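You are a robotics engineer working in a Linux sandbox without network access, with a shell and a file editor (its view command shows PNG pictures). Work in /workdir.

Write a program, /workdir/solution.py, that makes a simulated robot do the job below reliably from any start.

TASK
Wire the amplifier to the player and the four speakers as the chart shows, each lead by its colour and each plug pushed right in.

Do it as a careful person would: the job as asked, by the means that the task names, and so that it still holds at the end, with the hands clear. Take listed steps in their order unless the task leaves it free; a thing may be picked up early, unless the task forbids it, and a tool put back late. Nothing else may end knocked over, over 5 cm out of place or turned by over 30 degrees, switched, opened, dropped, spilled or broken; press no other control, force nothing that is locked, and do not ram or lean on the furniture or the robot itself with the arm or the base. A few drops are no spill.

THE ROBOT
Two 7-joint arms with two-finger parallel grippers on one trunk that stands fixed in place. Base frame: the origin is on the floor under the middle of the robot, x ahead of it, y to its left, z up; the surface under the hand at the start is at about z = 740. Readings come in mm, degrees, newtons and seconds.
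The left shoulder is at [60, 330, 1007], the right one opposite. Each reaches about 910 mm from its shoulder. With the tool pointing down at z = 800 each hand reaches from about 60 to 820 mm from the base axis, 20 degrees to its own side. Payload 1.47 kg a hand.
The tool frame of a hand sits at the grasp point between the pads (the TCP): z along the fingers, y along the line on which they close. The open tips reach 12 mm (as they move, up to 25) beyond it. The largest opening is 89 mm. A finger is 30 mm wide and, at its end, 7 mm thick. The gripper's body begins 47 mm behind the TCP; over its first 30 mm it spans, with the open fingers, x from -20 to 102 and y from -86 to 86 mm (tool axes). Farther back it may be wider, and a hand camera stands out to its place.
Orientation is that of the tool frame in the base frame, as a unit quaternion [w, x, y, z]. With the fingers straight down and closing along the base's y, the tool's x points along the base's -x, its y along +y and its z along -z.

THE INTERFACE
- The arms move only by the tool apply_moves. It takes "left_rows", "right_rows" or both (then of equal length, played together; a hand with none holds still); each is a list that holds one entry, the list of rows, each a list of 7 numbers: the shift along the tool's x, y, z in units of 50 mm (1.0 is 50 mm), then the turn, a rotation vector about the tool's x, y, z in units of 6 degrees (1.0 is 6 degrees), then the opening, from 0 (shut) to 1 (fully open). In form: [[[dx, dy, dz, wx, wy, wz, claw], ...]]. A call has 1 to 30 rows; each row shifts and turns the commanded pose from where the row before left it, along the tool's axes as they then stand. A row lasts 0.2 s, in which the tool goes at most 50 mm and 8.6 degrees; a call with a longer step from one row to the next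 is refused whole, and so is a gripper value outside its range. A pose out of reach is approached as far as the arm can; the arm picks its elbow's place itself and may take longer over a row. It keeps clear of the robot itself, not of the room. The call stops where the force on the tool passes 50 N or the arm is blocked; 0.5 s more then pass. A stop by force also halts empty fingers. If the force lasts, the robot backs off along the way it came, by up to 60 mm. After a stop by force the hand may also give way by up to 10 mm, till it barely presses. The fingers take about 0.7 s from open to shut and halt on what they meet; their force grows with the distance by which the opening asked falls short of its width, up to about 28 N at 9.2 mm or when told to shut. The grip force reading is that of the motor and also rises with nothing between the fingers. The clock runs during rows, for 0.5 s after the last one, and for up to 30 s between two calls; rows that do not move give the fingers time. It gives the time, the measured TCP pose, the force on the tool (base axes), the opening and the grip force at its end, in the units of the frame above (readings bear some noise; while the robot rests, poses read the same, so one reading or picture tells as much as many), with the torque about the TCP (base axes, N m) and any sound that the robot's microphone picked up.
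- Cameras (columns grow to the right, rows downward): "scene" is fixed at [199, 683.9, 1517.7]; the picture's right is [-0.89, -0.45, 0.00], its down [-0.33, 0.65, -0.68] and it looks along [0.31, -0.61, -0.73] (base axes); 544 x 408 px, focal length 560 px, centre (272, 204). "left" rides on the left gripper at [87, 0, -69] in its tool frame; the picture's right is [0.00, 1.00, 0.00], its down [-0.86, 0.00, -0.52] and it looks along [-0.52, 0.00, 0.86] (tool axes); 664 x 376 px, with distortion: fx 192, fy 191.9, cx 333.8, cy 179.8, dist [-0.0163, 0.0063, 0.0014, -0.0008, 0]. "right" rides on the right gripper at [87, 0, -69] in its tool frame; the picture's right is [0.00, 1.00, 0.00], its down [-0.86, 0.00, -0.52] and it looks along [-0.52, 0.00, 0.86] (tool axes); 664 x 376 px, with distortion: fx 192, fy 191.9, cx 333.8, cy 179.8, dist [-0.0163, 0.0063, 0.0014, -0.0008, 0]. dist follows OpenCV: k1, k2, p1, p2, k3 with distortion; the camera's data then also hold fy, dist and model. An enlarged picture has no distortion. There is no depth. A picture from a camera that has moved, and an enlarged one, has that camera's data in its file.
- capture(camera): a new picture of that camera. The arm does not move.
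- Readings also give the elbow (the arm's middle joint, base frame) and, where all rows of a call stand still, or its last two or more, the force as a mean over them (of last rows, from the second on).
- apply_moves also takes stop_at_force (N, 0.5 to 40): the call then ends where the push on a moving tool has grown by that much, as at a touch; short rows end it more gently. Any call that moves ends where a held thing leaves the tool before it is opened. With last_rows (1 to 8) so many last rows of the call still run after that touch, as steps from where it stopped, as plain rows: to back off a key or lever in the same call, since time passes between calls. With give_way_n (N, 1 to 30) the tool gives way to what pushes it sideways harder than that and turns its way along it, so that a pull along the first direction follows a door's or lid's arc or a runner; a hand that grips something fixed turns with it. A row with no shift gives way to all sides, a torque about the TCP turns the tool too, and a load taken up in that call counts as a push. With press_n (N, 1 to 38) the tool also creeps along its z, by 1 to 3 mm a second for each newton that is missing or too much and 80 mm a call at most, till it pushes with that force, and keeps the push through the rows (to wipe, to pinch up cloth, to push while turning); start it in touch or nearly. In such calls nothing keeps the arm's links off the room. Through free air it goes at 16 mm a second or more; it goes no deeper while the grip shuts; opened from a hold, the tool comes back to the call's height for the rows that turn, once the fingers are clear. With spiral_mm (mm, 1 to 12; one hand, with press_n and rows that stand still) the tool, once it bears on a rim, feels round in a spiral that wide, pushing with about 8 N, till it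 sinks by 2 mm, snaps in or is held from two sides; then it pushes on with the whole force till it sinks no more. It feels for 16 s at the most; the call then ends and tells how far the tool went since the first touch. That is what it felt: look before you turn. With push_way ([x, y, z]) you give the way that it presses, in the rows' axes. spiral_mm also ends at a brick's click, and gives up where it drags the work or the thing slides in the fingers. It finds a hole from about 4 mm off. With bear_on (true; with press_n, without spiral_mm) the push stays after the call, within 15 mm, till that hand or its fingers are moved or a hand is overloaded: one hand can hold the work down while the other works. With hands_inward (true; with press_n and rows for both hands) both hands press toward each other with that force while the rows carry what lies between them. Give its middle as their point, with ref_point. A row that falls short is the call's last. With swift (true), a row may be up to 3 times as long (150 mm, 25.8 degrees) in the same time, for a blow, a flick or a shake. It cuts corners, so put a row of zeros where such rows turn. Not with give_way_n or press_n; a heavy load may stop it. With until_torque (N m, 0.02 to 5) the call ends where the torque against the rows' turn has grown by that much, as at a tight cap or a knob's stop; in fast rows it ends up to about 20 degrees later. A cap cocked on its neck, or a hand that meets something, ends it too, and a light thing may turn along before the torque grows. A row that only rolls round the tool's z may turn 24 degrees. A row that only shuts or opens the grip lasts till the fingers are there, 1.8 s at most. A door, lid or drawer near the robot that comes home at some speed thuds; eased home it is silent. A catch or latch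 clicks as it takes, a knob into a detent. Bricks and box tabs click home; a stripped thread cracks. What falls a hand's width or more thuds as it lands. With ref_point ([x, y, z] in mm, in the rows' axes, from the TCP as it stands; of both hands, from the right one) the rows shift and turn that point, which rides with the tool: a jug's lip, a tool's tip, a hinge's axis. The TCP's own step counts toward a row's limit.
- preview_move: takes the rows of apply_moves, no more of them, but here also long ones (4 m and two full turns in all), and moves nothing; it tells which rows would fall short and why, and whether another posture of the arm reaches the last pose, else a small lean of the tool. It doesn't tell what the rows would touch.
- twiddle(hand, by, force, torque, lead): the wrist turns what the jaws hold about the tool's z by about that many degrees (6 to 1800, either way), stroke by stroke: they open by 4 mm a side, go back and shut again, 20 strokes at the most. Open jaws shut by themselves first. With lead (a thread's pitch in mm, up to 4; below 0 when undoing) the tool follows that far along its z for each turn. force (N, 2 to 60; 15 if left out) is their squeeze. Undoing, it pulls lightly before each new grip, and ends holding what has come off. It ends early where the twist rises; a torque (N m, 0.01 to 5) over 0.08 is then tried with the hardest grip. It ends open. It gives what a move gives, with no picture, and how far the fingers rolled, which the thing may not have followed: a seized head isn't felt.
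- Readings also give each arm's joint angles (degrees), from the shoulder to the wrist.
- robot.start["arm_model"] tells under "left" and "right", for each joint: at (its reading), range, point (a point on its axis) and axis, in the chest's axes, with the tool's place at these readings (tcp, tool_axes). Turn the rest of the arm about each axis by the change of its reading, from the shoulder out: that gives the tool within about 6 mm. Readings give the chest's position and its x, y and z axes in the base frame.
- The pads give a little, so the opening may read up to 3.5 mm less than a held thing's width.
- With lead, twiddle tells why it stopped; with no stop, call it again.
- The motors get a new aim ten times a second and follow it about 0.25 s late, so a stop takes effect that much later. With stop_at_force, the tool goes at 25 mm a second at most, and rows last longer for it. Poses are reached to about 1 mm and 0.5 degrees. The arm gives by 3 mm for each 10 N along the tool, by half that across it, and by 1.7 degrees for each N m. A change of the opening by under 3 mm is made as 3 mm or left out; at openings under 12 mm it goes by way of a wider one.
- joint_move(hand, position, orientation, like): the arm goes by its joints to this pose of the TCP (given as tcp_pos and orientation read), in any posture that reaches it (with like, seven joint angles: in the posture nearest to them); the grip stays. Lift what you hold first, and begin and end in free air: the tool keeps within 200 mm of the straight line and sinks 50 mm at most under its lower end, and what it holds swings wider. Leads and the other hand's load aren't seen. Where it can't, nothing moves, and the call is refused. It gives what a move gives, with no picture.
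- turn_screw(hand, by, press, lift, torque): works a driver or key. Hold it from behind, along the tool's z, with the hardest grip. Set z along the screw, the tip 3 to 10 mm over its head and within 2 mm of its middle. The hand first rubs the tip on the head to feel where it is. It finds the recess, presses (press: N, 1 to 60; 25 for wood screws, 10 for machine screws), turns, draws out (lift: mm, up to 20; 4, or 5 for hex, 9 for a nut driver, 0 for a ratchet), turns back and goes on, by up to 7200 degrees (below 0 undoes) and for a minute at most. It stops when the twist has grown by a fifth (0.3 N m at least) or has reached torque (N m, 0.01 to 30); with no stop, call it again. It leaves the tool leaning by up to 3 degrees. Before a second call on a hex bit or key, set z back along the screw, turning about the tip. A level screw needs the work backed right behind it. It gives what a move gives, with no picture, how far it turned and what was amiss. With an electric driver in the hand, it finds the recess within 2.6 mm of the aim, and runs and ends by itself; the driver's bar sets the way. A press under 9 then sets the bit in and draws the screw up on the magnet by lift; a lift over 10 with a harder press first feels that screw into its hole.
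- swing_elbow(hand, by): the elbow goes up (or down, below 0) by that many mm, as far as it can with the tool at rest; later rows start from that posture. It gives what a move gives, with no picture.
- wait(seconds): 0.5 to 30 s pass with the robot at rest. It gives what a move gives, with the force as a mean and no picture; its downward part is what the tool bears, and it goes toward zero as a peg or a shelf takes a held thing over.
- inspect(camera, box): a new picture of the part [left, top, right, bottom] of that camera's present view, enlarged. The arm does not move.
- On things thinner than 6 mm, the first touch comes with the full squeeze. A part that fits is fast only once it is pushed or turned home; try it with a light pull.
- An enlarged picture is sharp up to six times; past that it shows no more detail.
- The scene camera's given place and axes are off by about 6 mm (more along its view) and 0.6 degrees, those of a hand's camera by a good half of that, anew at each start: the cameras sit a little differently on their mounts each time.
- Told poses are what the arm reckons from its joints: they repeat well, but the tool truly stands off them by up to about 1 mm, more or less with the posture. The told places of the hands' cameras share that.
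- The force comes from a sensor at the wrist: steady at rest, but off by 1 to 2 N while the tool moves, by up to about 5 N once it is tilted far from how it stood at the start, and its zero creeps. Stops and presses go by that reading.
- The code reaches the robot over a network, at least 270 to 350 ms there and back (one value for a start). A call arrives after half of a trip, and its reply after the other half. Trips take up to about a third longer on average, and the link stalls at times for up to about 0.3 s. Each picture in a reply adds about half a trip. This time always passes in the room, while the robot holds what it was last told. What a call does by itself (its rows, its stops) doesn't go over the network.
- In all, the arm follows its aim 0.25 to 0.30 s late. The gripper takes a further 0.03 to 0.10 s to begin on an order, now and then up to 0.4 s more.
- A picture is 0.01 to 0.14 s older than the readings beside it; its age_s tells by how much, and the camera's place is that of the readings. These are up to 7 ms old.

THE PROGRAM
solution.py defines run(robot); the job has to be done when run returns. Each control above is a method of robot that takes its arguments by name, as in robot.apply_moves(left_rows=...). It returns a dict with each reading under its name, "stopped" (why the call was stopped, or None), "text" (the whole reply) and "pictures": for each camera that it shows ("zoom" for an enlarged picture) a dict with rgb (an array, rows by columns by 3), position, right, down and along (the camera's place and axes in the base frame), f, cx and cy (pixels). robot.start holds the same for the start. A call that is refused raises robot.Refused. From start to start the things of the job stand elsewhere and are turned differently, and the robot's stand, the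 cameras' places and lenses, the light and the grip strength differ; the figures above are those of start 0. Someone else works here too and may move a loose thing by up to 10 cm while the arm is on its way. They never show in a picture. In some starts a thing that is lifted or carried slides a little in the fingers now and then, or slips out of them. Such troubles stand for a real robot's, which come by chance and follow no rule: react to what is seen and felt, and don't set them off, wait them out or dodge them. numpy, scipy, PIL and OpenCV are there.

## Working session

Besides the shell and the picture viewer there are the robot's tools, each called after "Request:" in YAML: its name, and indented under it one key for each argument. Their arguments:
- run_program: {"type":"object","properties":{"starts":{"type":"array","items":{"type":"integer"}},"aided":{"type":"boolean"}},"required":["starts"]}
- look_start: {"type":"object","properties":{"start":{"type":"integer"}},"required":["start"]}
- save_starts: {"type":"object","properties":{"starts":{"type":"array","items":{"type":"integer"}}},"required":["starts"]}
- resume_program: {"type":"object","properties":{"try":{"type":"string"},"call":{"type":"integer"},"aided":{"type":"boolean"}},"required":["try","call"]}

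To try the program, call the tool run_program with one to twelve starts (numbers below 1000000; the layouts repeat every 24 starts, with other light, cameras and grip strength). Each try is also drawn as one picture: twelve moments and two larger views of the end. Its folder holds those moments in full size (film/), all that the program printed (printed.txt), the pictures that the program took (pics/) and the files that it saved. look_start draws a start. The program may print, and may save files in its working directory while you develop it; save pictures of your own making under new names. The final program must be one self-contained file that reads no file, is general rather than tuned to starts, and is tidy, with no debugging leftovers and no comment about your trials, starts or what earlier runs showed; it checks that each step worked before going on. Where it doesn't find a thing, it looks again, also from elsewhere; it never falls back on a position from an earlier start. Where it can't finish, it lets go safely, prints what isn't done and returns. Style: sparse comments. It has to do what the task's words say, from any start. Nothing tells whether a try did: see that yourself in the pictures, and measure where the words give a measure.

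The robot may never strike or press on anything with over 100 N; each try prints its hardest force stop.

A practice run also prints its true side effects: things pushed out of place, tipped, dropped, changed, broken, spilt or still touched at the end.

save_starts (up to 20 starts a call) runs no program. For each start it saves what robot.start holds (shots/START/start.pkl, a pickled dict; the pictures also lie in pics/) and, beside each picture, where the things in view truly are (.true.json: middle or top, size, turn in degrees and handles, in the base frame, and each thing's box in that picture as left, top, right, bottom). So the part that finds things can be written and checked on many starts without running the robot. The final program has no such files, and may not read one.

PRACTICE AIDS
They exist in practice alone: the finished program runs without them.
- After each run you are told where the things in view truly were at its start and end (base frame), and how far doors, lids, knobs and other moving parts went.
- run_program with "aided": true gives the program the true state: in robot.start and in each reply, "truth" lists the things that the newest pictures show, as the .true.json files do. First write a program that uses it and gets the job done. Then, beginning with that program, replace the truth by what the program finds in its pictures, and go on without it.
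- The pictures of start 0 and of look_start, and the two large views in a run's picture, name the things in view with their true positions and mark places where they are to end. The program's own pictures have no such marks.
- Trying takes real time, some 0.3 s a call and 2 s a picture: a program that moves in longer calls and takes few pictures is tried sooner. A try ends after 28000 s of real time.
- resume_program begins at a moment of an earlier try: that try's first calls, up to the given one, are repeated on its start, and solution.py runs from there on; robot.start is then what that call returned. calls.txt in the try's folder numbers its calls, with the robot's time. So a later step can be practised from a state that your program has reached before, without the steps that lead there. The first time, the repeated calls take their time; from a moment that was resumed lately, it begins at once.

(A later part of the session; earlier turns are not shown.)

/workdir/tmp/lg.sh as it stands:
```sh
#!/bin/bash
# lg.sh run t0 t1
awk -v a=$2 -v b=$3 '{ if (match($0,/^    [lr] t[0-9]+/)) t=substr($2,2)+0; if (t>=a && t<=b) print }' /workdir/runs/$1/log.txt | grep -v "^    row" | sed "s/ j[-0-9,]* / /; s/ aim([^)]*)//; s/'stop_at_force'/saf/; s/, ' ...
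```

```bash
cd /workdir && python tmp/sm.py '033_start115' -f | cut -c1-260 | sed -n 1,22p; sed -n 300,520p src/c_job.py
```

```text
== 033_start115
   cal0.48 cal0.68 push:AMP push:RL push:PLA push:FR push:RR push:FL
  [148] blue S v9 ((539.4,209.5,745.9),-97.0,-4.4,0.85) g1.25 l (262.2,0.00,14,12,0,18) (direct) z0.00 h24.0/11.2 LAY0.96
  [205] blue S v18 ((511.2,177.7,745.3),6.5,-2.31,0.74) g2.28 l (6.1,0.00,0,-30,0,18) () z0.00 h20.2/3.6 LAY0.69
  [258] blue S v26 ((497.7,217.4,745.6),3.1,-2.68,0.79) g0.01 l (3.4,0.00,0,12,0,23) (direct) z0.00 h20.8/11.2 s-1.20 d7.3 d12.8 d17.2 R(T,0.00)
  [315] blue S v36 ((476.1,224.6,745.7),-84.3,-5.2,0.81) g0.30 l (274.9,0.00,0,12,0,18) (direct) z0.00 h20.8/11.2 s-2.40 d8.7 d14.6 R(T,0.20)
  [377] red S v46 ((530.1,40.3,744.8),119.8,-1.92,0.82) g1.64 r (-238.9,0.00,-14,12,0,18) (direct) z0.00 h23.3/11.2 LAY1.37
  [450] red S v54 ((477.4,-1.41,745.2),81.4,-1.88,0.81) g0.40 r (-278.9,0.00,0,12,0,23) (direct) z0.00 h21.7/12.0 s-1.00 d10.4 d15.5 R(T,-0.20)
  [521] red S v64 ((464.0,31.4,747.1),111.0,-8.0,0.75) g0.00 l (110.1,0.00,0,12,0,23) (direct) z0.00 h20.8/11.2 s-1.00 d1.45 SPIRAL5.7 d5.9 d6.5 R(F,None) !!the red plug did not stay in(v68) R(F,None)
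  [612] red S v78 ((561.0,75.9,748.1),32.3,-17.2,0.85) g1.78 l (32.3,0,0,29,0,23) () z0.00 h29.6/6.4 LAY0.59
  [658] red S v86 ((490.2,107.9,748.3),43.9,-18.0,0.81) g0.00 l (43.9,-15.0,0,12,0,23) (direct) z0.00 h21.0/12.0 s-1.40 d9.3 d16.2 R(T,0.00)
  [709] yellow S v96 ((442.2,-42.6,745.1),83.0,-2.03,0.81) g1.79 r (-276.2,0.00,0,8,0,23) (direct,crowded) z0.58 h22.7/11.2 LAY1.14
  [769] yellow S v104 ((395.2,-48.8,744.6),87.0,-3.6,0.81) g1.82 r (-272.1,0.00,0,8,0,23) (direct,crowded) z0.61 h22.8/11.2 LAY1.41
  [830] yellow S v112 ((438.5,44.3,745.1),80.0,-3.1,0.81) g0.25 r (-279.4,0.00,0,12,0,23) (direct) z0.00 h20.5/12.0 s-1.40 d12.6 d15.5 R(T,-0.20)
  [905] yellow SSSSSSS !!no loose yellow plug in sight(v125) R(F,None)
  [945] yellow SSSSSSS !!no loose yellow plug in sight(v137) R(F,None)
  [987] yellow SSSSSSS TUG0.27/20.0 pull(-0.84,(341.3,-43.3,742.0))
  [1072] yellow SSSSSSS !!no loose yellow plug in sight(v162) R(F,None)
  [1118] yellow SSSSSSS !!no loose yellow plug in sight(v174) R(F,None)
  [1156] yellow SSSSSSS TUG0.40/50.0 pull(-0.63,(363.0,-188.5,742.0))
  [1237] yellow SSSSSSS !!no loose yellow plug in sight(v199) R(F,None)
  [1277] yellow SSSSSSS !!no loose yellow plug in sight(v211) R(F,None)
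        way, middle = sum(heading(p.yaw) for p in plugs), np.mean([p.pos for p in plugs], 0)
        pairs = []
        for plug in sorted(plugs, key=lambda p: -p.pos[0]):
            is_left = np.cross(way, plug.pos - middle)[2] > 0 if len(plugs) == 2 else plug.yaw < 0
            pairs.append((plug, (max if is_left else min)(self.open_ends(colour), key=lambda e: self.socket(e)[1])))
        if len(pairs) == 2 and crosses(view, colour, {c for c, _ in self.seated}):
            # A long carry would drag the other plug in under the lead that is crossed.
            pairs.sort(key=lambda pair: max(np.linalg.norm(self.socket(pair[1]) - pair[0].pos), 280))
            note("crosses")  # DBG
        return pairs[self.effort.rounds % len(pairs)]

    def measure(self, colour, plug, hand, yaw):
        """The plug's pose from two close views, the second with the camera over it."""
        above = np.array([*plug.pos[:2], HOVER_Z])

        def awkward(pos):
            return max(hand.strain(pos, yaw) - 0.75, 0) * 4 + max(pos[0] - self.line, 210 - pos[0], 0) / 20

        aside = min((above + 20 * heading(yaw) + side * left_of(yaw) for side in (85, -85)),
                    key=lambda pos: awkward(pos) + pos[0] / 500)
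        ahead = min((67, 50, 30, 10), key=lambda d: awkward(above + d * heading(yaw)) - d / 100)
        views, sights = [], []
        for pos in (aside, above + ahead * heading(yaw)):
            self.use(hand).travel(pos, yaw, 0, 30)
            view = self.mask(hand.look(plug.pos + box((-56, 56), (-60, 60), [0]) @ tool_frame(yaw).T))
            xs, ys = (np.arange(v - 75, v + 75) for v in plug.pos[:2])
            near = [p for p in self.loose_plugs(view, colour, xs, ys) if np.linalg.norm(p.pos - plug.pos) < 36]
            if not near:
                self.effort.phantoms.append(plug.pos)
                raise Setback(f"the {colour} plug is not where it was")
            views.append(view)
            sights.append(near)
        top = min(sights[1], key=lambda p: np.linalg.norm(p.pos - plug.pos) - 50 * p.score)
        fitted = max((triangulate(views, colour, (side, top)) for side in sights[0]),
                     key=lambda p: p.score - p.pos[2] / 200)
        note("measure", colour, plug.pos, top.pos, fitted)  # DBG
        flanks = views[1].sample(views[1].inks(CHART), fitted.strip(np.arange(-10, 11), (-4.8, 4.8))).mean()
        in_device = self.room(fitted.pos) < (50 if fitted.pos[2] > TABLE + 32 else 0)
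        if fitted.score + 0.4 * flanks < 0.6 or in_device:
            self.effort.phantoms.append(plug.pos)
            raise Setback(f"the {colour} plug does not show as a loose one")
        if fitted.pos[2] < TABLE + RADIUS + 2.3 and abs(fitted.pitch) < 11:
            level = Plug(views[1].along_ray(fitted.pos, TABLE + RADIUS), fitted.yaw)
            fitted = fit_plug(views[1:], colour, level, (0.5, 0.5, 0, 1, 0))
        return fitted, views[1]

    # ---- handling plugs

    def clash(self, pos, frame, opening):
        """How far the hand at this pose would reach into a device or a plug that is in."""
        points = pos + hand_outline(opening) @ frame.T
        gaps = [np.maximum(d.distance(points), points[:, 2] - TABLE - HEIGHT[d.name]) for d in self.devices.values()]
        gaps += [np.maximum(Plug(self.socket(end) - (BARREL, 0, 0), 0).distance(points),
                            points[:, 2] - SOCKET_Z - RADIUS) for _, end in self.seated]
        return max(0, 3.5 - np.min(gaps))

    def crowding(self, colour, plug, view):
        """A function that rates what lies in the way of the fingers at a hold, and between them."""
        xs, ys = (np.arange(v - 80, v + 80) for v in plug.pos[:2])
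        neighbours = [fit_plug([view], c, p, (1, 1, 0, 4, 0)) for c in CHART for p in find_plugs(view, c, xs, ys)
                      if c != colour or plug.distance(view.along_ray(p.pos, plug.pos[2])) > 2]
        own, any_lead = view.inks([colour]), view.inks(CHART)
        foreign, tied = view.inks(set(CHART) - {colour, "white"}), view.inks({c for c, _ in self.seated})

        @lru_cache(None)
        def rate(back, left, opening):
            along, sides = np.arange(-16, 17, 2) - back, np.arange(-opening / 2 - 8, opening / 2 + 9)
            inside = np.abs(sides) <= opening / 2
            beside = np.abs(sides + left) > (4.5 if back > 35 else 7.7)
            inner, outer = (plug.strip(along, sides[part] + left) for part in (inside & beside, ~inside))
            between = view.sample(any_lead, inner).mean()
            cost = 2 * between + 3 * view.sample(any_lead, outer).mean()
            cost += 4 * (view.sample(tied, inner).mean() + view.sample(tied, outer).mean())
            cost += 6 * view.sample(foreign, plug.strip(along, (-3, 0, 3))).mean()
            cost += sum(max(0, 0.5 - p.distance(outer).min()) + (p.distance(inner).min() < 0)
                        for p in neighbours if p.score > 0.5)
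            if back > 20:
                cost += 2 * (1 - view.sample(own, plug.strip(along, np.arange(-4, 5))).max(1).mean())
            return cost, between > 0.04
        return rate

    def choose_grip(self, colour, plug, socket, view=None):
        """The best hold on the plug; without a view, as if nothing lay near it."""
        rate = self.crowding(colour, plug, view) if view else lambda *_: (0, False)
        covered = bool(view) and lies_under(view, colour, plug)
        postures = ((23, 0), (18, 0), (18, 9), (18, -9), (18, 14), (18, -14))
        grips = []
        slope = np.clip(plug.pitch, -15, 15)
        for (back, left), (opening, roll), flipped, tilt in product(HOLDS, postures, (False, True), {slope, 0}):
            if roll and abs(back) >= 30:
                continue
            yaw, pitch = plug.yaw + 180 * flipped, -tilt if flipped else tilt
            frame = tool_frame(yaw, pitch, roll)
            pos = plug.point(-back, left) - 22 * frame[:, 2]
            hazard, crowded = rate(back, left, opening)
            hazard += self.clash(pos, frame, opening)
            cost = hazard + 0.08 * (opening < 20) + abs(back - 12) / 60 + abs(left) / 40
            cost += abs(roll) / 12 + 2 * (roll != 0 and back > 25) + 0.3 * flipped + 0.3 * (tilt != slope)
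            cost += 0.9 * sum(abs(g.back - back) < 9 for g in self.effort.failed_grips)
            may_go_direct = not (flipped or covered) and tilt == slope and 8 <= back <= 16
            for direct in (False, True)[:1 + may_go_direct]:
                strain, hand, turn = self.easiest([(pos, yaw)] + [(socket - (PIN_TIP + back - 12, 0, 0), 0)] * direct)
                total = cost + 0.5 * strain + 5 * (strain > 1)
                total += 0.9 * crowded if direct else 1.2 + 0.3 * self.effort.moves
                grips.append((total, Grip(hand, yaw + turn, pitch, roll, back, left, opening,
                                          flipped, direct, crowded, covered, hazard)))
        cost, grip = min(grips, key=lambda g: g[0])
        note("grip", cost, grip.hand.side, [v for v in vars(grip).values()][1:7], [k for k, v in list(vars(grip).items())[7:11] if v], 'z%.2f' % grip.hazard)  # DBG
        return grip

    def take(self, plug, grip):
        """Close the fingers on the plug. Gives its middle in the tool frame."""
        hand = self.use(grip.hand)
        frame = tool_frame(grip.yaw, grip.pitch, grip.roll)
        down = frame[:, 2]
        depth = 5.0 if abs(grip.back) >= 30 else 2.4 if grip.crowded else 4.2
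        tips = plug.point(-grip.back, grip.left) + depth * down
        lowest = tips[2] - np.abs(frame[2, :2]) @ (15, grip.opening / 2 + 7)
        pos = tips - (finger_reach(grip.opening) + max(TABLE + 0.5 - lowest, 0)) * down
        hand.travel([*(pos - 22 * down)[:2], HOVER_Z], grip.yaw, 0, grip.opening)
        hand.feel(pos - 22 * down, grip.yaw, grip.pitch, grip.roll, force=5)
        if not hand.move(pos, step=3, stop_at_force=4):
            hand.move(hand.pos - 0.3 * down)
        if hand.pos[2] > pos[2] + 3.5:
            raise Setback("a finger landed on something")
        hand.stay(opening=0)
        if hand.width > 13:
            hand.stay(opening=grip.opening)
            hand.move(hand.aim - max(pos[2] + 2.0 - hand.pos[2], 0.5) * down)
            hand.stay(opening=0)
        if not (10.5 if -10 < grip.back < 20 else 1.5) < hand.width < 13:
            raise Setback(f"the fingers closed to {hand.width:.1f} mm")
        return (plug.pos - hand.pos) @ hand.frame * (1, 0, 1)

    def rolling_pose(self, plug):
        """Where two fingertips can bear on a plug that lies along a panel, and their clash there."""
        frame = tool_frame(0, ROLL_LEAN)
        tips = np.array([plug.pos[0] + min(self.room(plug.pos) - 18.5, 10), plug.pos[1], TABLE + 3])
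        poses = [(tips - finger_reach(opening) * frame[:, 2] + (0, side, 0), opening)
                 for opening, side in ((36, 0), (36, 4), (36, -4), (20, 0), (2, 0), (2, 8), (2, -8), (2, 16), (2, -16))]
        clashes = [round(self.clash(pos, frame, opening)) for pos, opening in poses]
        return *poses[np.argmin(clashes)], min(clashes)

    def roll_out(self, plug):
        """Roll a plug that lies too close to a panel to be gripped away from it, under the fingertips."""
        self.effort.rolls += 1
        pos, opening, _ = self.rolling_pose(plug)
        _, hand, yaw = self.easiest([(pos, 0), (pos - (60, 0, 0), 0)])
        self.use(hand).travel([pos[0] - 8, pos[1], HOVER_Z], yaw, ROLL_LEAN, opening)
        hand.feel(pos + (-8, 0, 24))
        hand.move(pos + 18 * UP, step=2, stop_at_force=3)
        hand.move(hand.aim - 18 * UP, step=2, stop_at_force=2.5)
        hand.stay(4, press_n=4)
        hand.move(hand.aim - (55, 0, 0), step=3, press_n=4, stop_at_force=7)
        hand.move(hand.aim + (4, 0, 4))
        hand.leave()

    def lay_down(self, colour, plug, held, grip, views, socket):
        """Put the held plug on a clear piece of table near where it lay, turned toward the devices.
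        One that lies under another lead is first drawn along the table."""
        hand, low = grip.hand, grip.covered and self.effort.moves % 2 == 0
        ahead = hand.yaw - 180 * grip.flipped
        clutter = [view.clutter() for view in views]
        foreign = [view.inks(set(CHART) - {colour}) for view in views]
        fingers = box(range(-16, 17, 4), range(-18, 19, 4), [21]) @ hand.frame.T

        spots = []
        for dx, dy, part in product(range(-90, 91, 15), range(-90, 91, 15), (0,) if low else (1, 0.5, 0)):
            turn = -part * np.clip(wrap(ahead), -110, 110)
            spot, frame = np.array([*plug.pos[:2] + (dx, dy), TABLE + RADIUS]), tool_frame(hand.yaw + turn)
            pos = spot - frame @ held
            zone = spot + box(range(-36, 33, 4), range(-24, 25, 4), [-4]) @ tool_frame(ahead + turn + 180).T
            cost = 12 * share_of(views, clutter, zone) + np.hypot(dx, dy) / 200 + 0.3 * (1 - part)
            cost += np.linalg.norm(spot - socket + (150, 0, 0)) / 300 + max(0, 72 - self.room(spot)) / 8
            cost += 1.5 * self.overhang(spot)
            cost += 6 * max(0, hand.strain(pos, hand.yaw + turn) - 0.7) + self.clash(pos, frame, 23)
            cost += 0.6 * min(self.easiest([(spot, wrap(ahead + turn)), (socket - (PIN_TIP, 0, 0), 0)])[0], 2)
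            cost += 9 * (grip.covered and np.hypot(dx, dy) < 28)
            if low:
                cost += np.hypot(dx, dy) * share_of(views, foreign, np.linspace(hand.pos, pos, 8)[:, None] + fingers)
            spots.append((cost, pos, hand.yaw + turn))
        cost, pos, yaw = min(spots, key=lambda spot: spot[0])
        note("lay down", cost, pos, yaw)  # DBG
        self.effort.moves += 1
        height = max(hand.aim[2], pos[2]) + 1.5 if low else max(hand.aim[2], TABLE + 90)
        self.shift_to(hand, pos, height, yaw, hand.roll * low)
        hand.leave()

    def shift_to(self, hand, pos, height, yaw, roll):
        """Take what the hand holds toward pos, as far as its cable allows, and set it down."""
        hand.feel([*hand.aim[:2], height], force=self.effort.pull)
        if not hand.move([*pos[:2], height], yaw, 0, roll, step=5, stop_at_force=self.effort.pull):
            hand.give_slack()
        hand.move([*hand.aim[:2], pos[2] + 0.3], step=4, stop_at_force=3)
        hand.stay(opening=max(hand.width + 10, 20))

    def free_stretch(self, colour, path, view):
        """The first stretch along a cable that the fingers can get at, and how far along it lies."""
        own, any_lead = view.ink(colour), view.inks(CHART)
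        along, flanks = np.arange(-16, 17, 2), np.r_[-24:-5, 6:25]
        stretches = []
        for i in range(4, min(len(path) - 3, 46)):
            dx, dy, _ = path[i + 3] - path[i - 3]
            stretch = Plug(path[i], np.degrees(np.arctan2(dy, dx)))
            cost = 12 * view.sample(any_lead, stretch.strip(along, flanks)).mean() + i / 25
            cost += 4 * (1 - view.sample(own, stretch.strip(along, np.arange(-3, 4))).max(1).mean())
            cost += self.overhang(stretch.pos) + max(0, 75 - self.room(stretch.pos)) / 30
            cost += min(self.clash(stretch.pos + 22 * UP, tool_frame(stretch.yaw + turn), 20) for turn in (0, 180))
            cost += 0.8 * sum(np.linalg.norm(stretch.pos - p) < 30 for p in self.effort.tugged_at)
            stretches.append((cost, stretch, 5.0 * i))
        cost, stretch, length = min(stretches, key=lambda found: found[0], default=(np.inf, None, None))
        note("stretch", cost, stretch, length)  # DBG
        if cost > 4 + 0.5 * self.effort.tugs:
            raise Setback(f"no free stretch of the {colour} cable shows")
        return stretch, length

    def pull_target(self, colour, origin, stretch, length, view):
        """Where to take a stretch of cable, length mm from its end at origin, to draw that end onto clear table."""
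        clutter, patch = [view.clutter()], box(range(-28, 29, 4), range(-28, 29, 4), [0])
        home = np.mean([self.socket(end)[1] for end in CHART[colour]])
        spots = []
```

View /workdir/runs/033_start115/film.png

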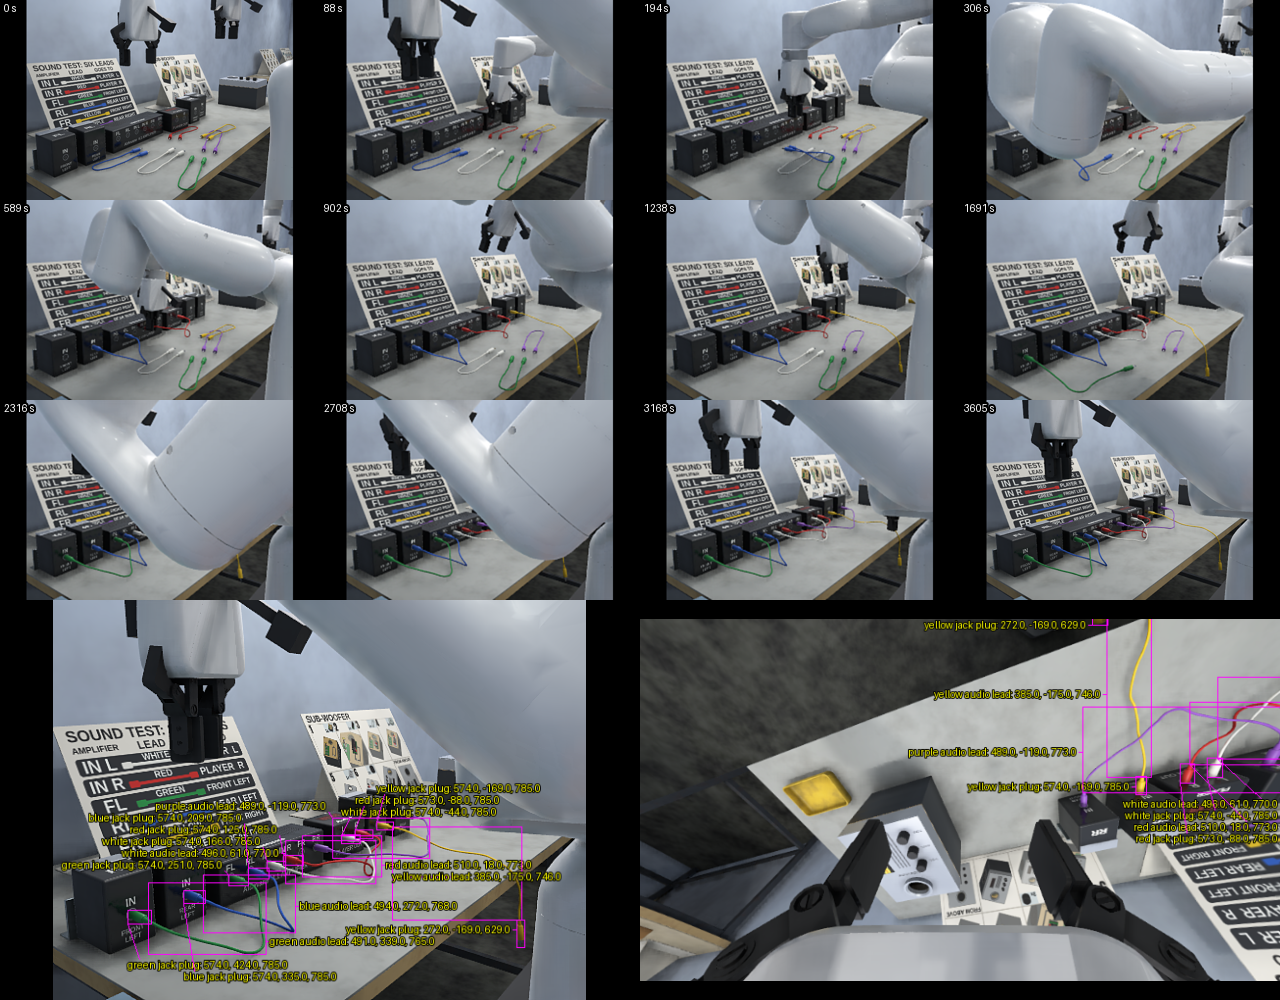

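```bash
cd /workdir && tmp/lg.sh 033_start115 700 1200 200 | grep -v "row (" | head -230
```

```text
    l t701 n15 yaw-0/1/-1 at(560.8,124.6,878.3) F(0.10,0.10,-0.30) T(0.01,0.03,0.00) w24.4 {saf: 2.5} 
    view 88
    l t703 n1 yaw-0/1/-1 at(560.7,124.6,878.1) F(0.00,0.20,-0.50) T(0.00,0.01,0.00) w88.8  
    view 89
[703] stirred 0.21
    view 90
[703] gap red 0.00 0.48 1.00 ring (0.97,0.50,0.00) 0.47
[703] RESULT red (AMPLIFIER,-21.0) True 0.00
    l t706 n5 yaw0/22/0 at(493.7,75.0,1059.4) F(-0.20,0.10,-1.30) T(0.01,-0.14,0.00) w88.8  
    view 91
    view 92
    l t709 n5 yaw0/-10/0 at(465.0,95.5,960.1) F(0.20,-0.10,0.00) T(0.05,0.05,0.00) w88.8  
    view 93
[709] search yellow (((410.9,-38.2),90.0,1.02),((440.9,-42.2),84.0,1.00))
    l t714 n9 yaw18/0/0 at(371.1,478.9,1036.1) F(0.00,0.10,-0.20) T(0.02,0.00,0.00) w88.8  
    r t717 n8 yaw-351/15/0 at(540.4,-184.5,969.4) F(0.90,0.40,0.00) T(-0.06,0.12,-0.01) w88.8  
    view 94
[716] locate FR (584.6,-183.8,0.12) 0.96
[716] grip 0.25 right (-276.0,0.00,0,12,0,23) (direct) z0.00
    r t722 n11 yaw-276/0/0 at(358.8,-14.3,876.7) F(0.70,0.20,-0.10) T(-0.03,0.10,0.00) w30.0  
    view 95
    r t724 n3 yaw-276/0/0 at(448.1,24.6,876.8) F(0.90,0.20,-0.50) T(-0.02,0.12,0.00) w30.0  
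    view 96
[723] measure yellow (440.9,-42.2,746.0) (441.9,-45.2,746.0) ((442.2,-42.6,745.1),83.0,-2.03,0.81)
[723] grip 1.79 right (-276.2,0.00,0,8,0,23) (direct,crowded) z0.58
    r t727 n2 yaw-276/0/0 at(441.2,-50.3,878.1) F(0.70,0.50,-0.10) T(-0.07,0.09,-0.01) w22.8  
    r t731 n18 yaw-276/0/0 at(442.2,-51.5,790.0) F(0.80,0.10,0.00) T(-0.03,0.11,0.00) w22.8 {saf: 5} 
    r t734 n8 yaw-276/0/0 at(441.4,-50.6,768.7) F(0.60,-0.10,0.10) T(-0.03,0.08,0.00) w22.8 {saf: 4} 
    r t735 n1 yaw-276/0/0 at(441.2,-50.5,768.7) F(0.90,0.20,-0.10) T(-0.04,0.12,0.00) w11.2  
[735] held (-7.8,-0.00,22.7) 11.2
[735] lay down 1.14 (346.6,-93.0,768.7) -318.1
    r t740 n13 yaw-276/0/0 at(441.9,-50.4,829.6) F(0.60,0.30,-0.40) T(-0.04,0.09,-0.01) w11.2 {saf: 3.5} 
    r t745 n21 yaw-318/0/0 at(346.4,-93.5,829.7) F(0.50,0.20,-0.20) T(-0.03,0.07,-0.01) w11.2 {saf: 3.5} 
    r t749 n16 yaw-318/0/0 at(346.4,-93.2,768.9) F(0.80,0.30,-0.20) T(-0.05,0.11,0.00) w11.2 {saf: 3} 
    r t750 n1 yaw-318/0/0 at(346.1,-93.1,768.9) F(0.60,0.20,-0.10) T(-0.03,0.10,0.00) w21.2  
    r t755 n22 yaw-318/0/0 at(346.8,-92.7,879.0) F(1.10,0.10,-0.20) T(-0.02,0.16,0.00) w21.2 {saf: 2.5} 
    view 97
    r t757 n1 yaw-318/0/0 at(346.7,-92.7,878.7) F(0.90,0.20,-0.10) T(-0.04,0.14,0.00) w88.8  
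    view 98
[757] stirred 0.00
    r t762 n10 yaw-318/0/0 at(369.8,-479.8,1036.8) F(1.00,0.50,-0.10) T(-0.08,0.14,-0.01) w88.8  
    l t766 n10 yaw0/22/0 at(494.6,75.6,1060.8) F(-0.10,-0.10,-1.30) T(0.04,-0.13,0.00) w88.8  
    view 99
    view 100
    l t770 n5 yaw0/-10/0 at(465.2,-39.8,960.5) F(0.40,0.00,0.10) T(0.04,0.09,-0.01) w88.8  
    view 101
[769] search yellow (((342.9,-66.2),100.0,1.03),((392.9,-47.2),90.0,1.03))
    l t775 n12 yaw18/0/0 at(371.2,479.1,1036.6) F(0.00,0.10,-0.20) T(0.03,0.00,0.00) w88.8  
    r t778 n8 yaw-351/15/0 at(540.5,-185.2,969.9) F(1.10,0.60,0.30) T(-0.09,0.17,-0.01) w88.8  
    view 102
[778] locate FR (584.4,-183.8,0.06) 0.96
[778] grip 0.25 right (-270.0,0.00,0,12,0,23) (direct) z0.00
    r t783 n12 yaw-270/0/0 at(307.8,-26.6,878.1) F(0.90,0.20,0.30) T(-0.04,0.12,0.00) w29.6  
    view 103
    r t785 n3 yaw-270/0/0 at(392.9,20.5,878.8) F(1.30,0.30,0.20) T(-0.04,0.17,0.00) w29.6  
    view 104
[785] measure yellow (392.9,-47.2,746.0) (394.9,-51.2,746.0) ((395.2,-48.8,744.6),87.0,-3.6,0.81)
[785] grip 1.82 right (-272.1,0.00,0,8,0,23) (direct,crowded) z0.61
    r t788 n2 yaw-272/0/0 at(394.5,-56.4,877.4) F(0.60,0.40,0.30) T(-0.05,0.10,0.00) w22.8  
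    r t793 n18 yaw-272/0/0 at(395.5,-57.0,791.1) F(0.90,0.40,0.20) T(-0.06,0.13,0.00) w22.8 {saf: 5} 
    r t795 n8 yaw-272/0/0 at(395.4,-57.3,768.8) F(1.00,0.50,0.20) T(-0.08,0.15,0.00) w22.8 {saf: 4} 
    r t796 n1 yaw-272/0/0 at(395.2,-57.4,768.8) F(0.90,0.30,0.00) T(-0.05,0.13,0.00) w11.2  
[796] held (-8.5,0.00,22.8) 11.2
[796] lay down 1.41 (434.1,35.1,768.8) -316.0
    r t801 n13 yaw-272/0/0 at(395.0,-57.2,830.3) F(1.10,0.50,-0.40) T(-0.08,0.14,0.00) w11.2 {saf: 3.5} 
    r t806 n21 yaw-316/0/0 at(434.0,35.6,829.9) F(1.00,0.30,-0.10) T(-0.04,0.15,0.00) w11.2 {saf: 3.5} 
    r t810 n16 yaw-316/0/0 at(434.3,35.7,769.3) F(1.10,0.30,0.10) T(-0.04,0.15,0.01) w11.2 {saf: 3} 
    r t811 n1 yaw-316/0/0 at(434.2,35.5,769.2) F(1.10,0.40,0.20) T(-0.05,0.16,0.01) w21.2  
    r t816 n22 yaw-316/0/0 at(434.1,35.8,877.1) F(0.90,0.40,-0.10) T(-0.05,0.13,0.00) w21.2 {saf: 2.5} 
    view 105
    r t818 n1 yaw-316/0/0 at(434.3,35.6,876.9) F(1.10,0.50,0.00) T(-0.07,0.16,-0.01) w88.8  
    view 106
[818] stirred 0.00
    r t823 n13 yaw-316/0/0 at(370.5,-479.4,1036.3) F(1.00,0.50,-0.10) T(-0.07,0.14,0.00) w88.8  
    l t827 n10 yaw0/22/0 at(494.2,75.8,1060.0) F(-0.20,0.00,-1.30) T(0.02,-0.14,0.01) w88.8  
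    view 107
    view 108
    l t830 n5 yaw0/-10/0 at(447.3,-56.6,959.6) F(0.10,-0.10,0.10) T(0.05,0.05,0.00) w88.8  
    view 109
[830] search yellow (((436.9,47.3),80.0,1.03),((289.9,-18.7),150.0,0.98))
    l t836 n13 yaw18/0/0 at(370.0,478.2,1037.9) F(0.10,0.10,-0.10) T(0.02,0.03,0.00) w88.8  
    r t839 n8 yaw-351/15/0 at(539.5,-185.8,970.7) F(1.00,0.70,0.20) T(-0.11,0.14,-0.02) w88.8  
    view 110
[838] locate FR (584.3,-183.9,0.17) 0.96
[838] grip 0.25 right (-280.0,0.00,0,12,0,23) (direct) z0.00
    r t844 n11 yaw-280/0/0 at(355.6,82.5,877.7) F(1.00,0.50,0.10) T(-0.08,0.15,0.00) w29.6  
    view 111
    r t846 n3 yaw-280/0/0 at(447.7,114.9,877.3) F(0.90,0.60,0.00) T(-0.08,0.13,0.00) w29.6  
    view 112
[845] measure yellow (436.9,47.3,746.0) (437.9,41.3,746.0) ((438.5,44.3,745.1),80.0,-3.1,0.81)
[845] grip 0.25 right (-279.4,0.00,0,12,0,23) (direct) z0.00
    r t850 n2 yaw-279/0/0 at(436.8,34.8,878.9) F(0.90,0.50,-0.20) T(-0.07,0.12,0.00) w22.4  
    r t854 n19 yaw-279/0/0 at(436.5,31.9,788.8) F(0.90,0.60,0.10) T(-0.08,0.13,0.00) w22.8 {saf: 5} 
    r t858 n8 yaw-279/0/0 at(435.8,30.7,766.3) F(0.90,0.60,0.00) T(-0.09,0.13,0.00) w22.8 {saf: 4} 
    r t859 n1 yaw-279/0/0 at(435.7,30.9,766.5) F(1.00,0.70,0.00) T(-0.10,0.15,0.00) w12.0  
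[858] held (-13.9,-0.00,20.5) 12.0
    r t862 n14 yaw-279/0/0 at(435.4,30.9,834.6) F(0.80,0.50,-0.20) T(-0.07,0.12,-0.01) w12.0 {saf: 3.5} 
    r t869 n47 yaw-360/0/0 at(490.1,-106.1,834.0) F(0.70,0.70,-0.20) T(-0.11,0.16,-0.01) w12.0 {saf: 3.5} 
    r t874 n47 yaw-360/0/0 at(521.5,-184.3,834.1) F(0.60,0.90,0.10) T(-0.12,0.13,0.00) w11.6 {saf: 3.5} 
    r t876 n7 yaw-360/0/0 at(529.3,-183.8,804.4) F(0.70,0.60,0.10) T(-0.09,0.14,0.00) w11.6 {saf: 3.5} 
    view 113
[876] sight (-1.01,-0.15,0.00) 0.46 slip -1.40 0.86
    r t878 n3 yaw-360/0/0 at(539.1,-184.3,805.5) F(0.70,0.50,0.10) T(-0.08,0.14,-0.01) w11.6  
    r t881 n10 yaw-360/0/0 at(556.5,-184.3,805.2) F(-7.0,0.20,3.1) T(-0.12,0.17,-0.02) w11.6 {'press_n': 10} 
[881] depth 12.6
    r t884 n9 yaw-360/-0/-0 at(559.9,-184.1,805.3) F(-17.6,0.40,1.40) T(-0.10,0.56,-0.03) w11.6 {'press_n': 20, 'give_way_n': 1.5, 'ref_point': [-13.865983740669805, -0.0, 20.5]} ['heard: snap']
[883] depth 15.5 -1.49
    r t886 n6 yaw-360/-1/-0 at(559.4,-184.3,805.2) F(-2.10,1.20,-3.1) T(-0.10,0.30,0.01) w11.6 {'press_n': 1, 'give_way_n': 1} 
    r t888 n1 yaw-360/-0/-0 at(559.5,-184.3,805.4) F(1.00,0.70,0.30) T(-0.11,0.16,0.00) w24.1  
    r t891 n15 yaw-360/-0/-0 at(559.8,-184.7,880.8) F(0.80,0.80,0.20) T(-0.11,0.12,0.00) w24.1 {saf: 2.5} 
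    view 114
    r t894 n1 yaw-360/-0/-0 at(559.7,-184.9,880.5) F(0.90,0.80,0.20) T(-0.12,0.13,0.00) w88.8  
    view 115
[893] stirred 0.00
    view 116
[893] gap yellow -0.20 0.50 1.00 ring (1.12,0.32,0.00) 0.43
[893] RESULT yellow (FR,0.00) True -0.20
    r t898 n9 yaw-360/0/0 at(368.3,-478.9,1034.2) F(1.00,0.80,0.30) T(-0.12,0.14,0.00) w88.8  
    l t902 n10 yaw0/22/0 at(494.3,77.0,1060.0) F(-0.50,-0.10,-0.90) T(0.05,-0.15,0.01) w88.8  
    view 117
    view 118
    l t905 n5 yaw0/-10/0 at(443.0,14.3,959.6) F(0.50,-0.20,-0.20) T(0.06,0.12,0.00) w88.8  
    view 119
[905] search yellow ()
    l t908 n2 yaw0/-10/0 at(466.0,94.9,960.2) F(0.40,-0.20,0.00) T(0.07,0.08,-0.01) w88.8  
    view 120
[908] search yellow ()
    l t910 n2 yaw0/-10/0 at(395.3,96.0,960.4) F(0.30,-0.10,0.00) T(0.07,0.07,-0.01) w88.8  
    view 121
[910] search yellow ()
    l t914 n6 yaw0/-10/0 at(466.3,324.4,960.1) F(0.30,0.00,-0.10) T(0.03,0.07,0.00) w88.8  
    view 122
[914] search yellow ()
    l t918 n5 yaw18/0/0 at(370.1,479.9,1036.5) F(0.30,0.10,-0.10) T(0.03,0.05,0.00) w88.8  
    r t922 n9 yaw-342/-10/0 at(466.5,-136.3,961.2) F(0.70,0.70,0.50) T(-0.10,0.08,0.01) w88.8  
    view 123
[921] search yellow ()
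    r t926 n9 yaw-342/0/0 at(369.9,-477.9,1035.9) F(0.80,1.00,0.60) T(-0.14,0.12,0.00) w88.8  
    l t928 n4 yaw0/-10/0 at(395.5,345.5,959.7) F(0.10,0.10,-0.20) T(0.00,0.04,0.01) w88.8  
    view 124
[927] search yellow ()
    l t932 n12 yaw0/-10/0 at(397.3,-154.0,960.8) F(1.10,0.10,0.00) T(0.01,0.16,0.00) w88.8  
    view 125
[932] search yellow ()
!! Setback: no loose yellow plug in sight
    l t936 n6 yaw0/22/0 at(494.3,74.4,1059.9) F(-0.10,0.00,-1.10) T(0.01,-0.12,0.00) w88.8  
    view 126
    view 127
    l t939 n5 yaw0/0/0 at(556.2,81.1,877.2) F(0.10,0.50,-0.50) T(-0.04,0.02,0.00) w24.1  
    view 128
[939] gap yellow -2.60 0.58 0.00 ring (-1.80,0.05,0.00) 0.43
[939] RESULT yellow (AMPLIFIER,-63.0) False None
    l t942 n5 yaw0/22/0 at(493.5,74.4,1060.8) F(-0.20,0.30,-1.70) T(-0.01,-0.18,-0.02) w88.4  
    view 129
    view 130
    l t946 n5 yaw0/-10/0 at(444.0,15.2,961.1) F(0.50,0.00,-0.10) T(0.04,0.10,0.00) w88.4  
    view 131
[945] search yellow ()
    l t949 n2 yaw0/-10/0 at(465.4,95.2,960.1) F(0.50,0.00,0.00) T(0.02,0.10,0.00) w88.4  
    view 132
[948] search yellow ()
    l t952 n2 yaw0/-10/0 at(396.8,96.1,960.0) F(0.40,0.00,0.20) T(0.02,0.08,0.00) w88.4  
    view 133
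[951] search yellow ()
    l t956 n6 yaw0/-10/0 at(465.6,325.6,959.8) F(0.30,0.10,0.00) T(0.00,0.07,0.00) w88.4  
    view 134
[955] search yellow ()
    l t959 n5 yaw18/0/0 at(370.6,479.7,1036.0) F(0.20,0.20,-0.40) T(0.00,0.03,0.00) w88.4  
    r t962 n9 yaw-342/-10/0 at(466.6,-134.2,960.4) F(0.90,0.90,0.60) T(-0.14,0.12,0.02) w88.8  
    view 135
[962] search yellow ()
    r t966 n9 yaw-342/0/0 at(369.1,-481.0,1037.4) F(0.80,1.10,0.80) T(-0.16,0.12,0.00) w88.8  
    l t968 n4 yaw0/-10/0 at(396.1,345.3,959.1) F(-0.10,0.10,0.10) T(0.01,0.02,0.00) w88.4  
    view 136
[967] search yellow ()
    l t973 n12 yaw0/-10/0 at(396.9,-152.2,960.2) F(0.40,0.10,-0.10) T(0.01,0.08,0.00) w88.4  
    view 137
[972] search yellow ()
!! Setback: no loose yellow plug in sight
    l t977 n6 yaw0/22/0 at(492.5,72.6,1059.0) F(0.20,0.10,-1.20) T(0.01,-0.10,0.00) w88.4  
    view 138
    view 139
    l t981 n5 yaw0/0/0 at(556.3,84.1,878.9) F(0.10,0.10,-0.30) T(0.01,0.01,0.00) w24.4  
    view 140
[980] gap yellow -2.60 0.61 0.00 ring (-2.06,-0.16,0.00) 0.42
[980] RESULT yellow (AMPLIFIER,-63.0) False None
    l t984 n5 yaw0/22/0 at(494.7,76.1,1059.5) F(0.10,-0.10,-1.50) T(0.03,-0.14,0.00) w88.8  
    view 141
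    view 142
    l t987 n5 yaw0/-10/0 at(443.2,14.2,959.9) F(0.30,-0.20,0.00) T(0.04,0.08,-0.01) w88.8  
    view 143
[987] search yellow ()
    l t989 n2 yaw0/-10/0 at(466.2,95.8,960.3) F(0.40,-0.40,0.50) T(0.06,0.06,-0.01) w88.8  
    view 144
[989] search yellow ()
    l t992 n2 yaw0/-10/0 at(395.7,96.6,959.8) F(0.30,0.00,0.30) T(0.02,0.06,-0.01) w88.8  
    view 145
[991] search yellow ()
    l t996 n6 yaw0/-10/0 at(466.2,325.1,960.6) F(0.40,-0.20,-0.10) T(0.05,0.07,-0.01) w88.8  
    view 146
[995] search yellow ()
    l t999 n5 yaw18/0/0 at(370.4,479.6,1037.8) F(0.10,0.10,0.00) T(0.01,0.00,-0.01) w88.8  
    r t1002 n9 yaw-342/-10/0 at(466.9,-133.4,959.7) F(0.80,0.40,0.70) T(-0.06,0.09,0.01) w88.8  
    view 147
[1001] search yellow ()
    r t1006 n9 yaw-342/0/0 at(370.3,-480.1,1037.4) F(0.90,1.00,0.80) T(-0.14,0.13,0.00) w88.8  
    l t1007 n4 yaw0/-10/0 at(396.0,345.8,959.3) F(0.50,0.00,0.60) T(0.04,0.08,-0.02) w88.8  
    view 148
[1007] search yellow ()
    l t1012 n12 yaw0/-10/0 at(395.4,-153.3,959.0) F(0.20,0.00,-0.10) T(0.02,0.05,0.00) w88.8  
    view 149
[1012] search yellow ()
    l t1018 n15 yaw18/0/0 at(371.1,481.4,1037.3) F(0.10,0.30,-0.30) T(-0.02,0.01,0.00) w88.8  
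    r t1021 n8 yaw-348/-10/0 at(466.3,-184.9,960.4) F(1.00,0.70,0.70) T(-0.11,0.13,0.01) w88.8  
    view 150
[1020] stretch 0.27 ((306.1,-139.2,742.0),-15.0,0.00,0.00) 20.0
[1020] pull (-0.84,(341.3,-43.3,742.0))
    r t1023 n2 yaw-348/0/0 at(420.7,-185.3,959.7) F(1.00,0.80,0.60) T(-0.12,0.17,0.02) w88.8  
    r t1029 n0 yaw-15/-0/0 at(360.7,-155.6,970.1) F(1.10,0.80,0.80) T(-0.12,0.17,0.00) w88.8 JM 
    r t1030 n3 yaw-15/0/0 at(363.7,-154.1,878.1) F(1.30,0.80,0.90) T(-0.12,0.18,0.01) w30.4  
    view 151
[1030] cable ((305.6,-141.1,742.0),-15.0,0.00,0.97)
    r t1032 n2 yaw-15/0/0 at(305.6,-140.9,878.2) F(1.20,0.70,1.00) T(-0.11,0.17,0.01) w19.6  
    r t1037 n19 yaw-15/0/0 at(305.0,-141.5,786.8) F(0.90,0.60,0.90) T(-0.09,0.13,0.01) w19.6 {saf: 5} 
    r t1039 n8 yaw-15/0/0 at(305.0,-141.1,765.7) F(1.10,0.90,1.00) T(-0.13,0.16,0.01) w19.6 {saf: 4} 
    r t1041 n1 yaw-15/0/0 at(304.9,-141.1,765.8) F(1.10,0.70,1.10) T(-0.11,0.14,0.01) w2.3  
    r t1043 n5 yaw-15/0/0 at(305.0,-141.2,790.0) F(0.90,0.80,0.80) T(-0.12,0.11,0.00) w2.3 {saf: 3.5} 
    r t1048 n21 yaw-15/0/0 at(341.5,-43.8,790.1) F(1.40,0.30,0.90) T(-0.12,0.17,0.01) w2.3 {saf: 3.5} 
    r t1051 n6 yaw-15/0/0 at(341.1,-43.9,767.5) F(1.90,0.30,1.40) T(-0.13,0.18,0.01) w2.3 {saf: 3} 
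    r t1052 n1 yaw-15/0/0 at(341.1,-44.0,767.5) F(1.10,0.70,0.90) T(-0.12,0.15,0.01) w19.6  
```

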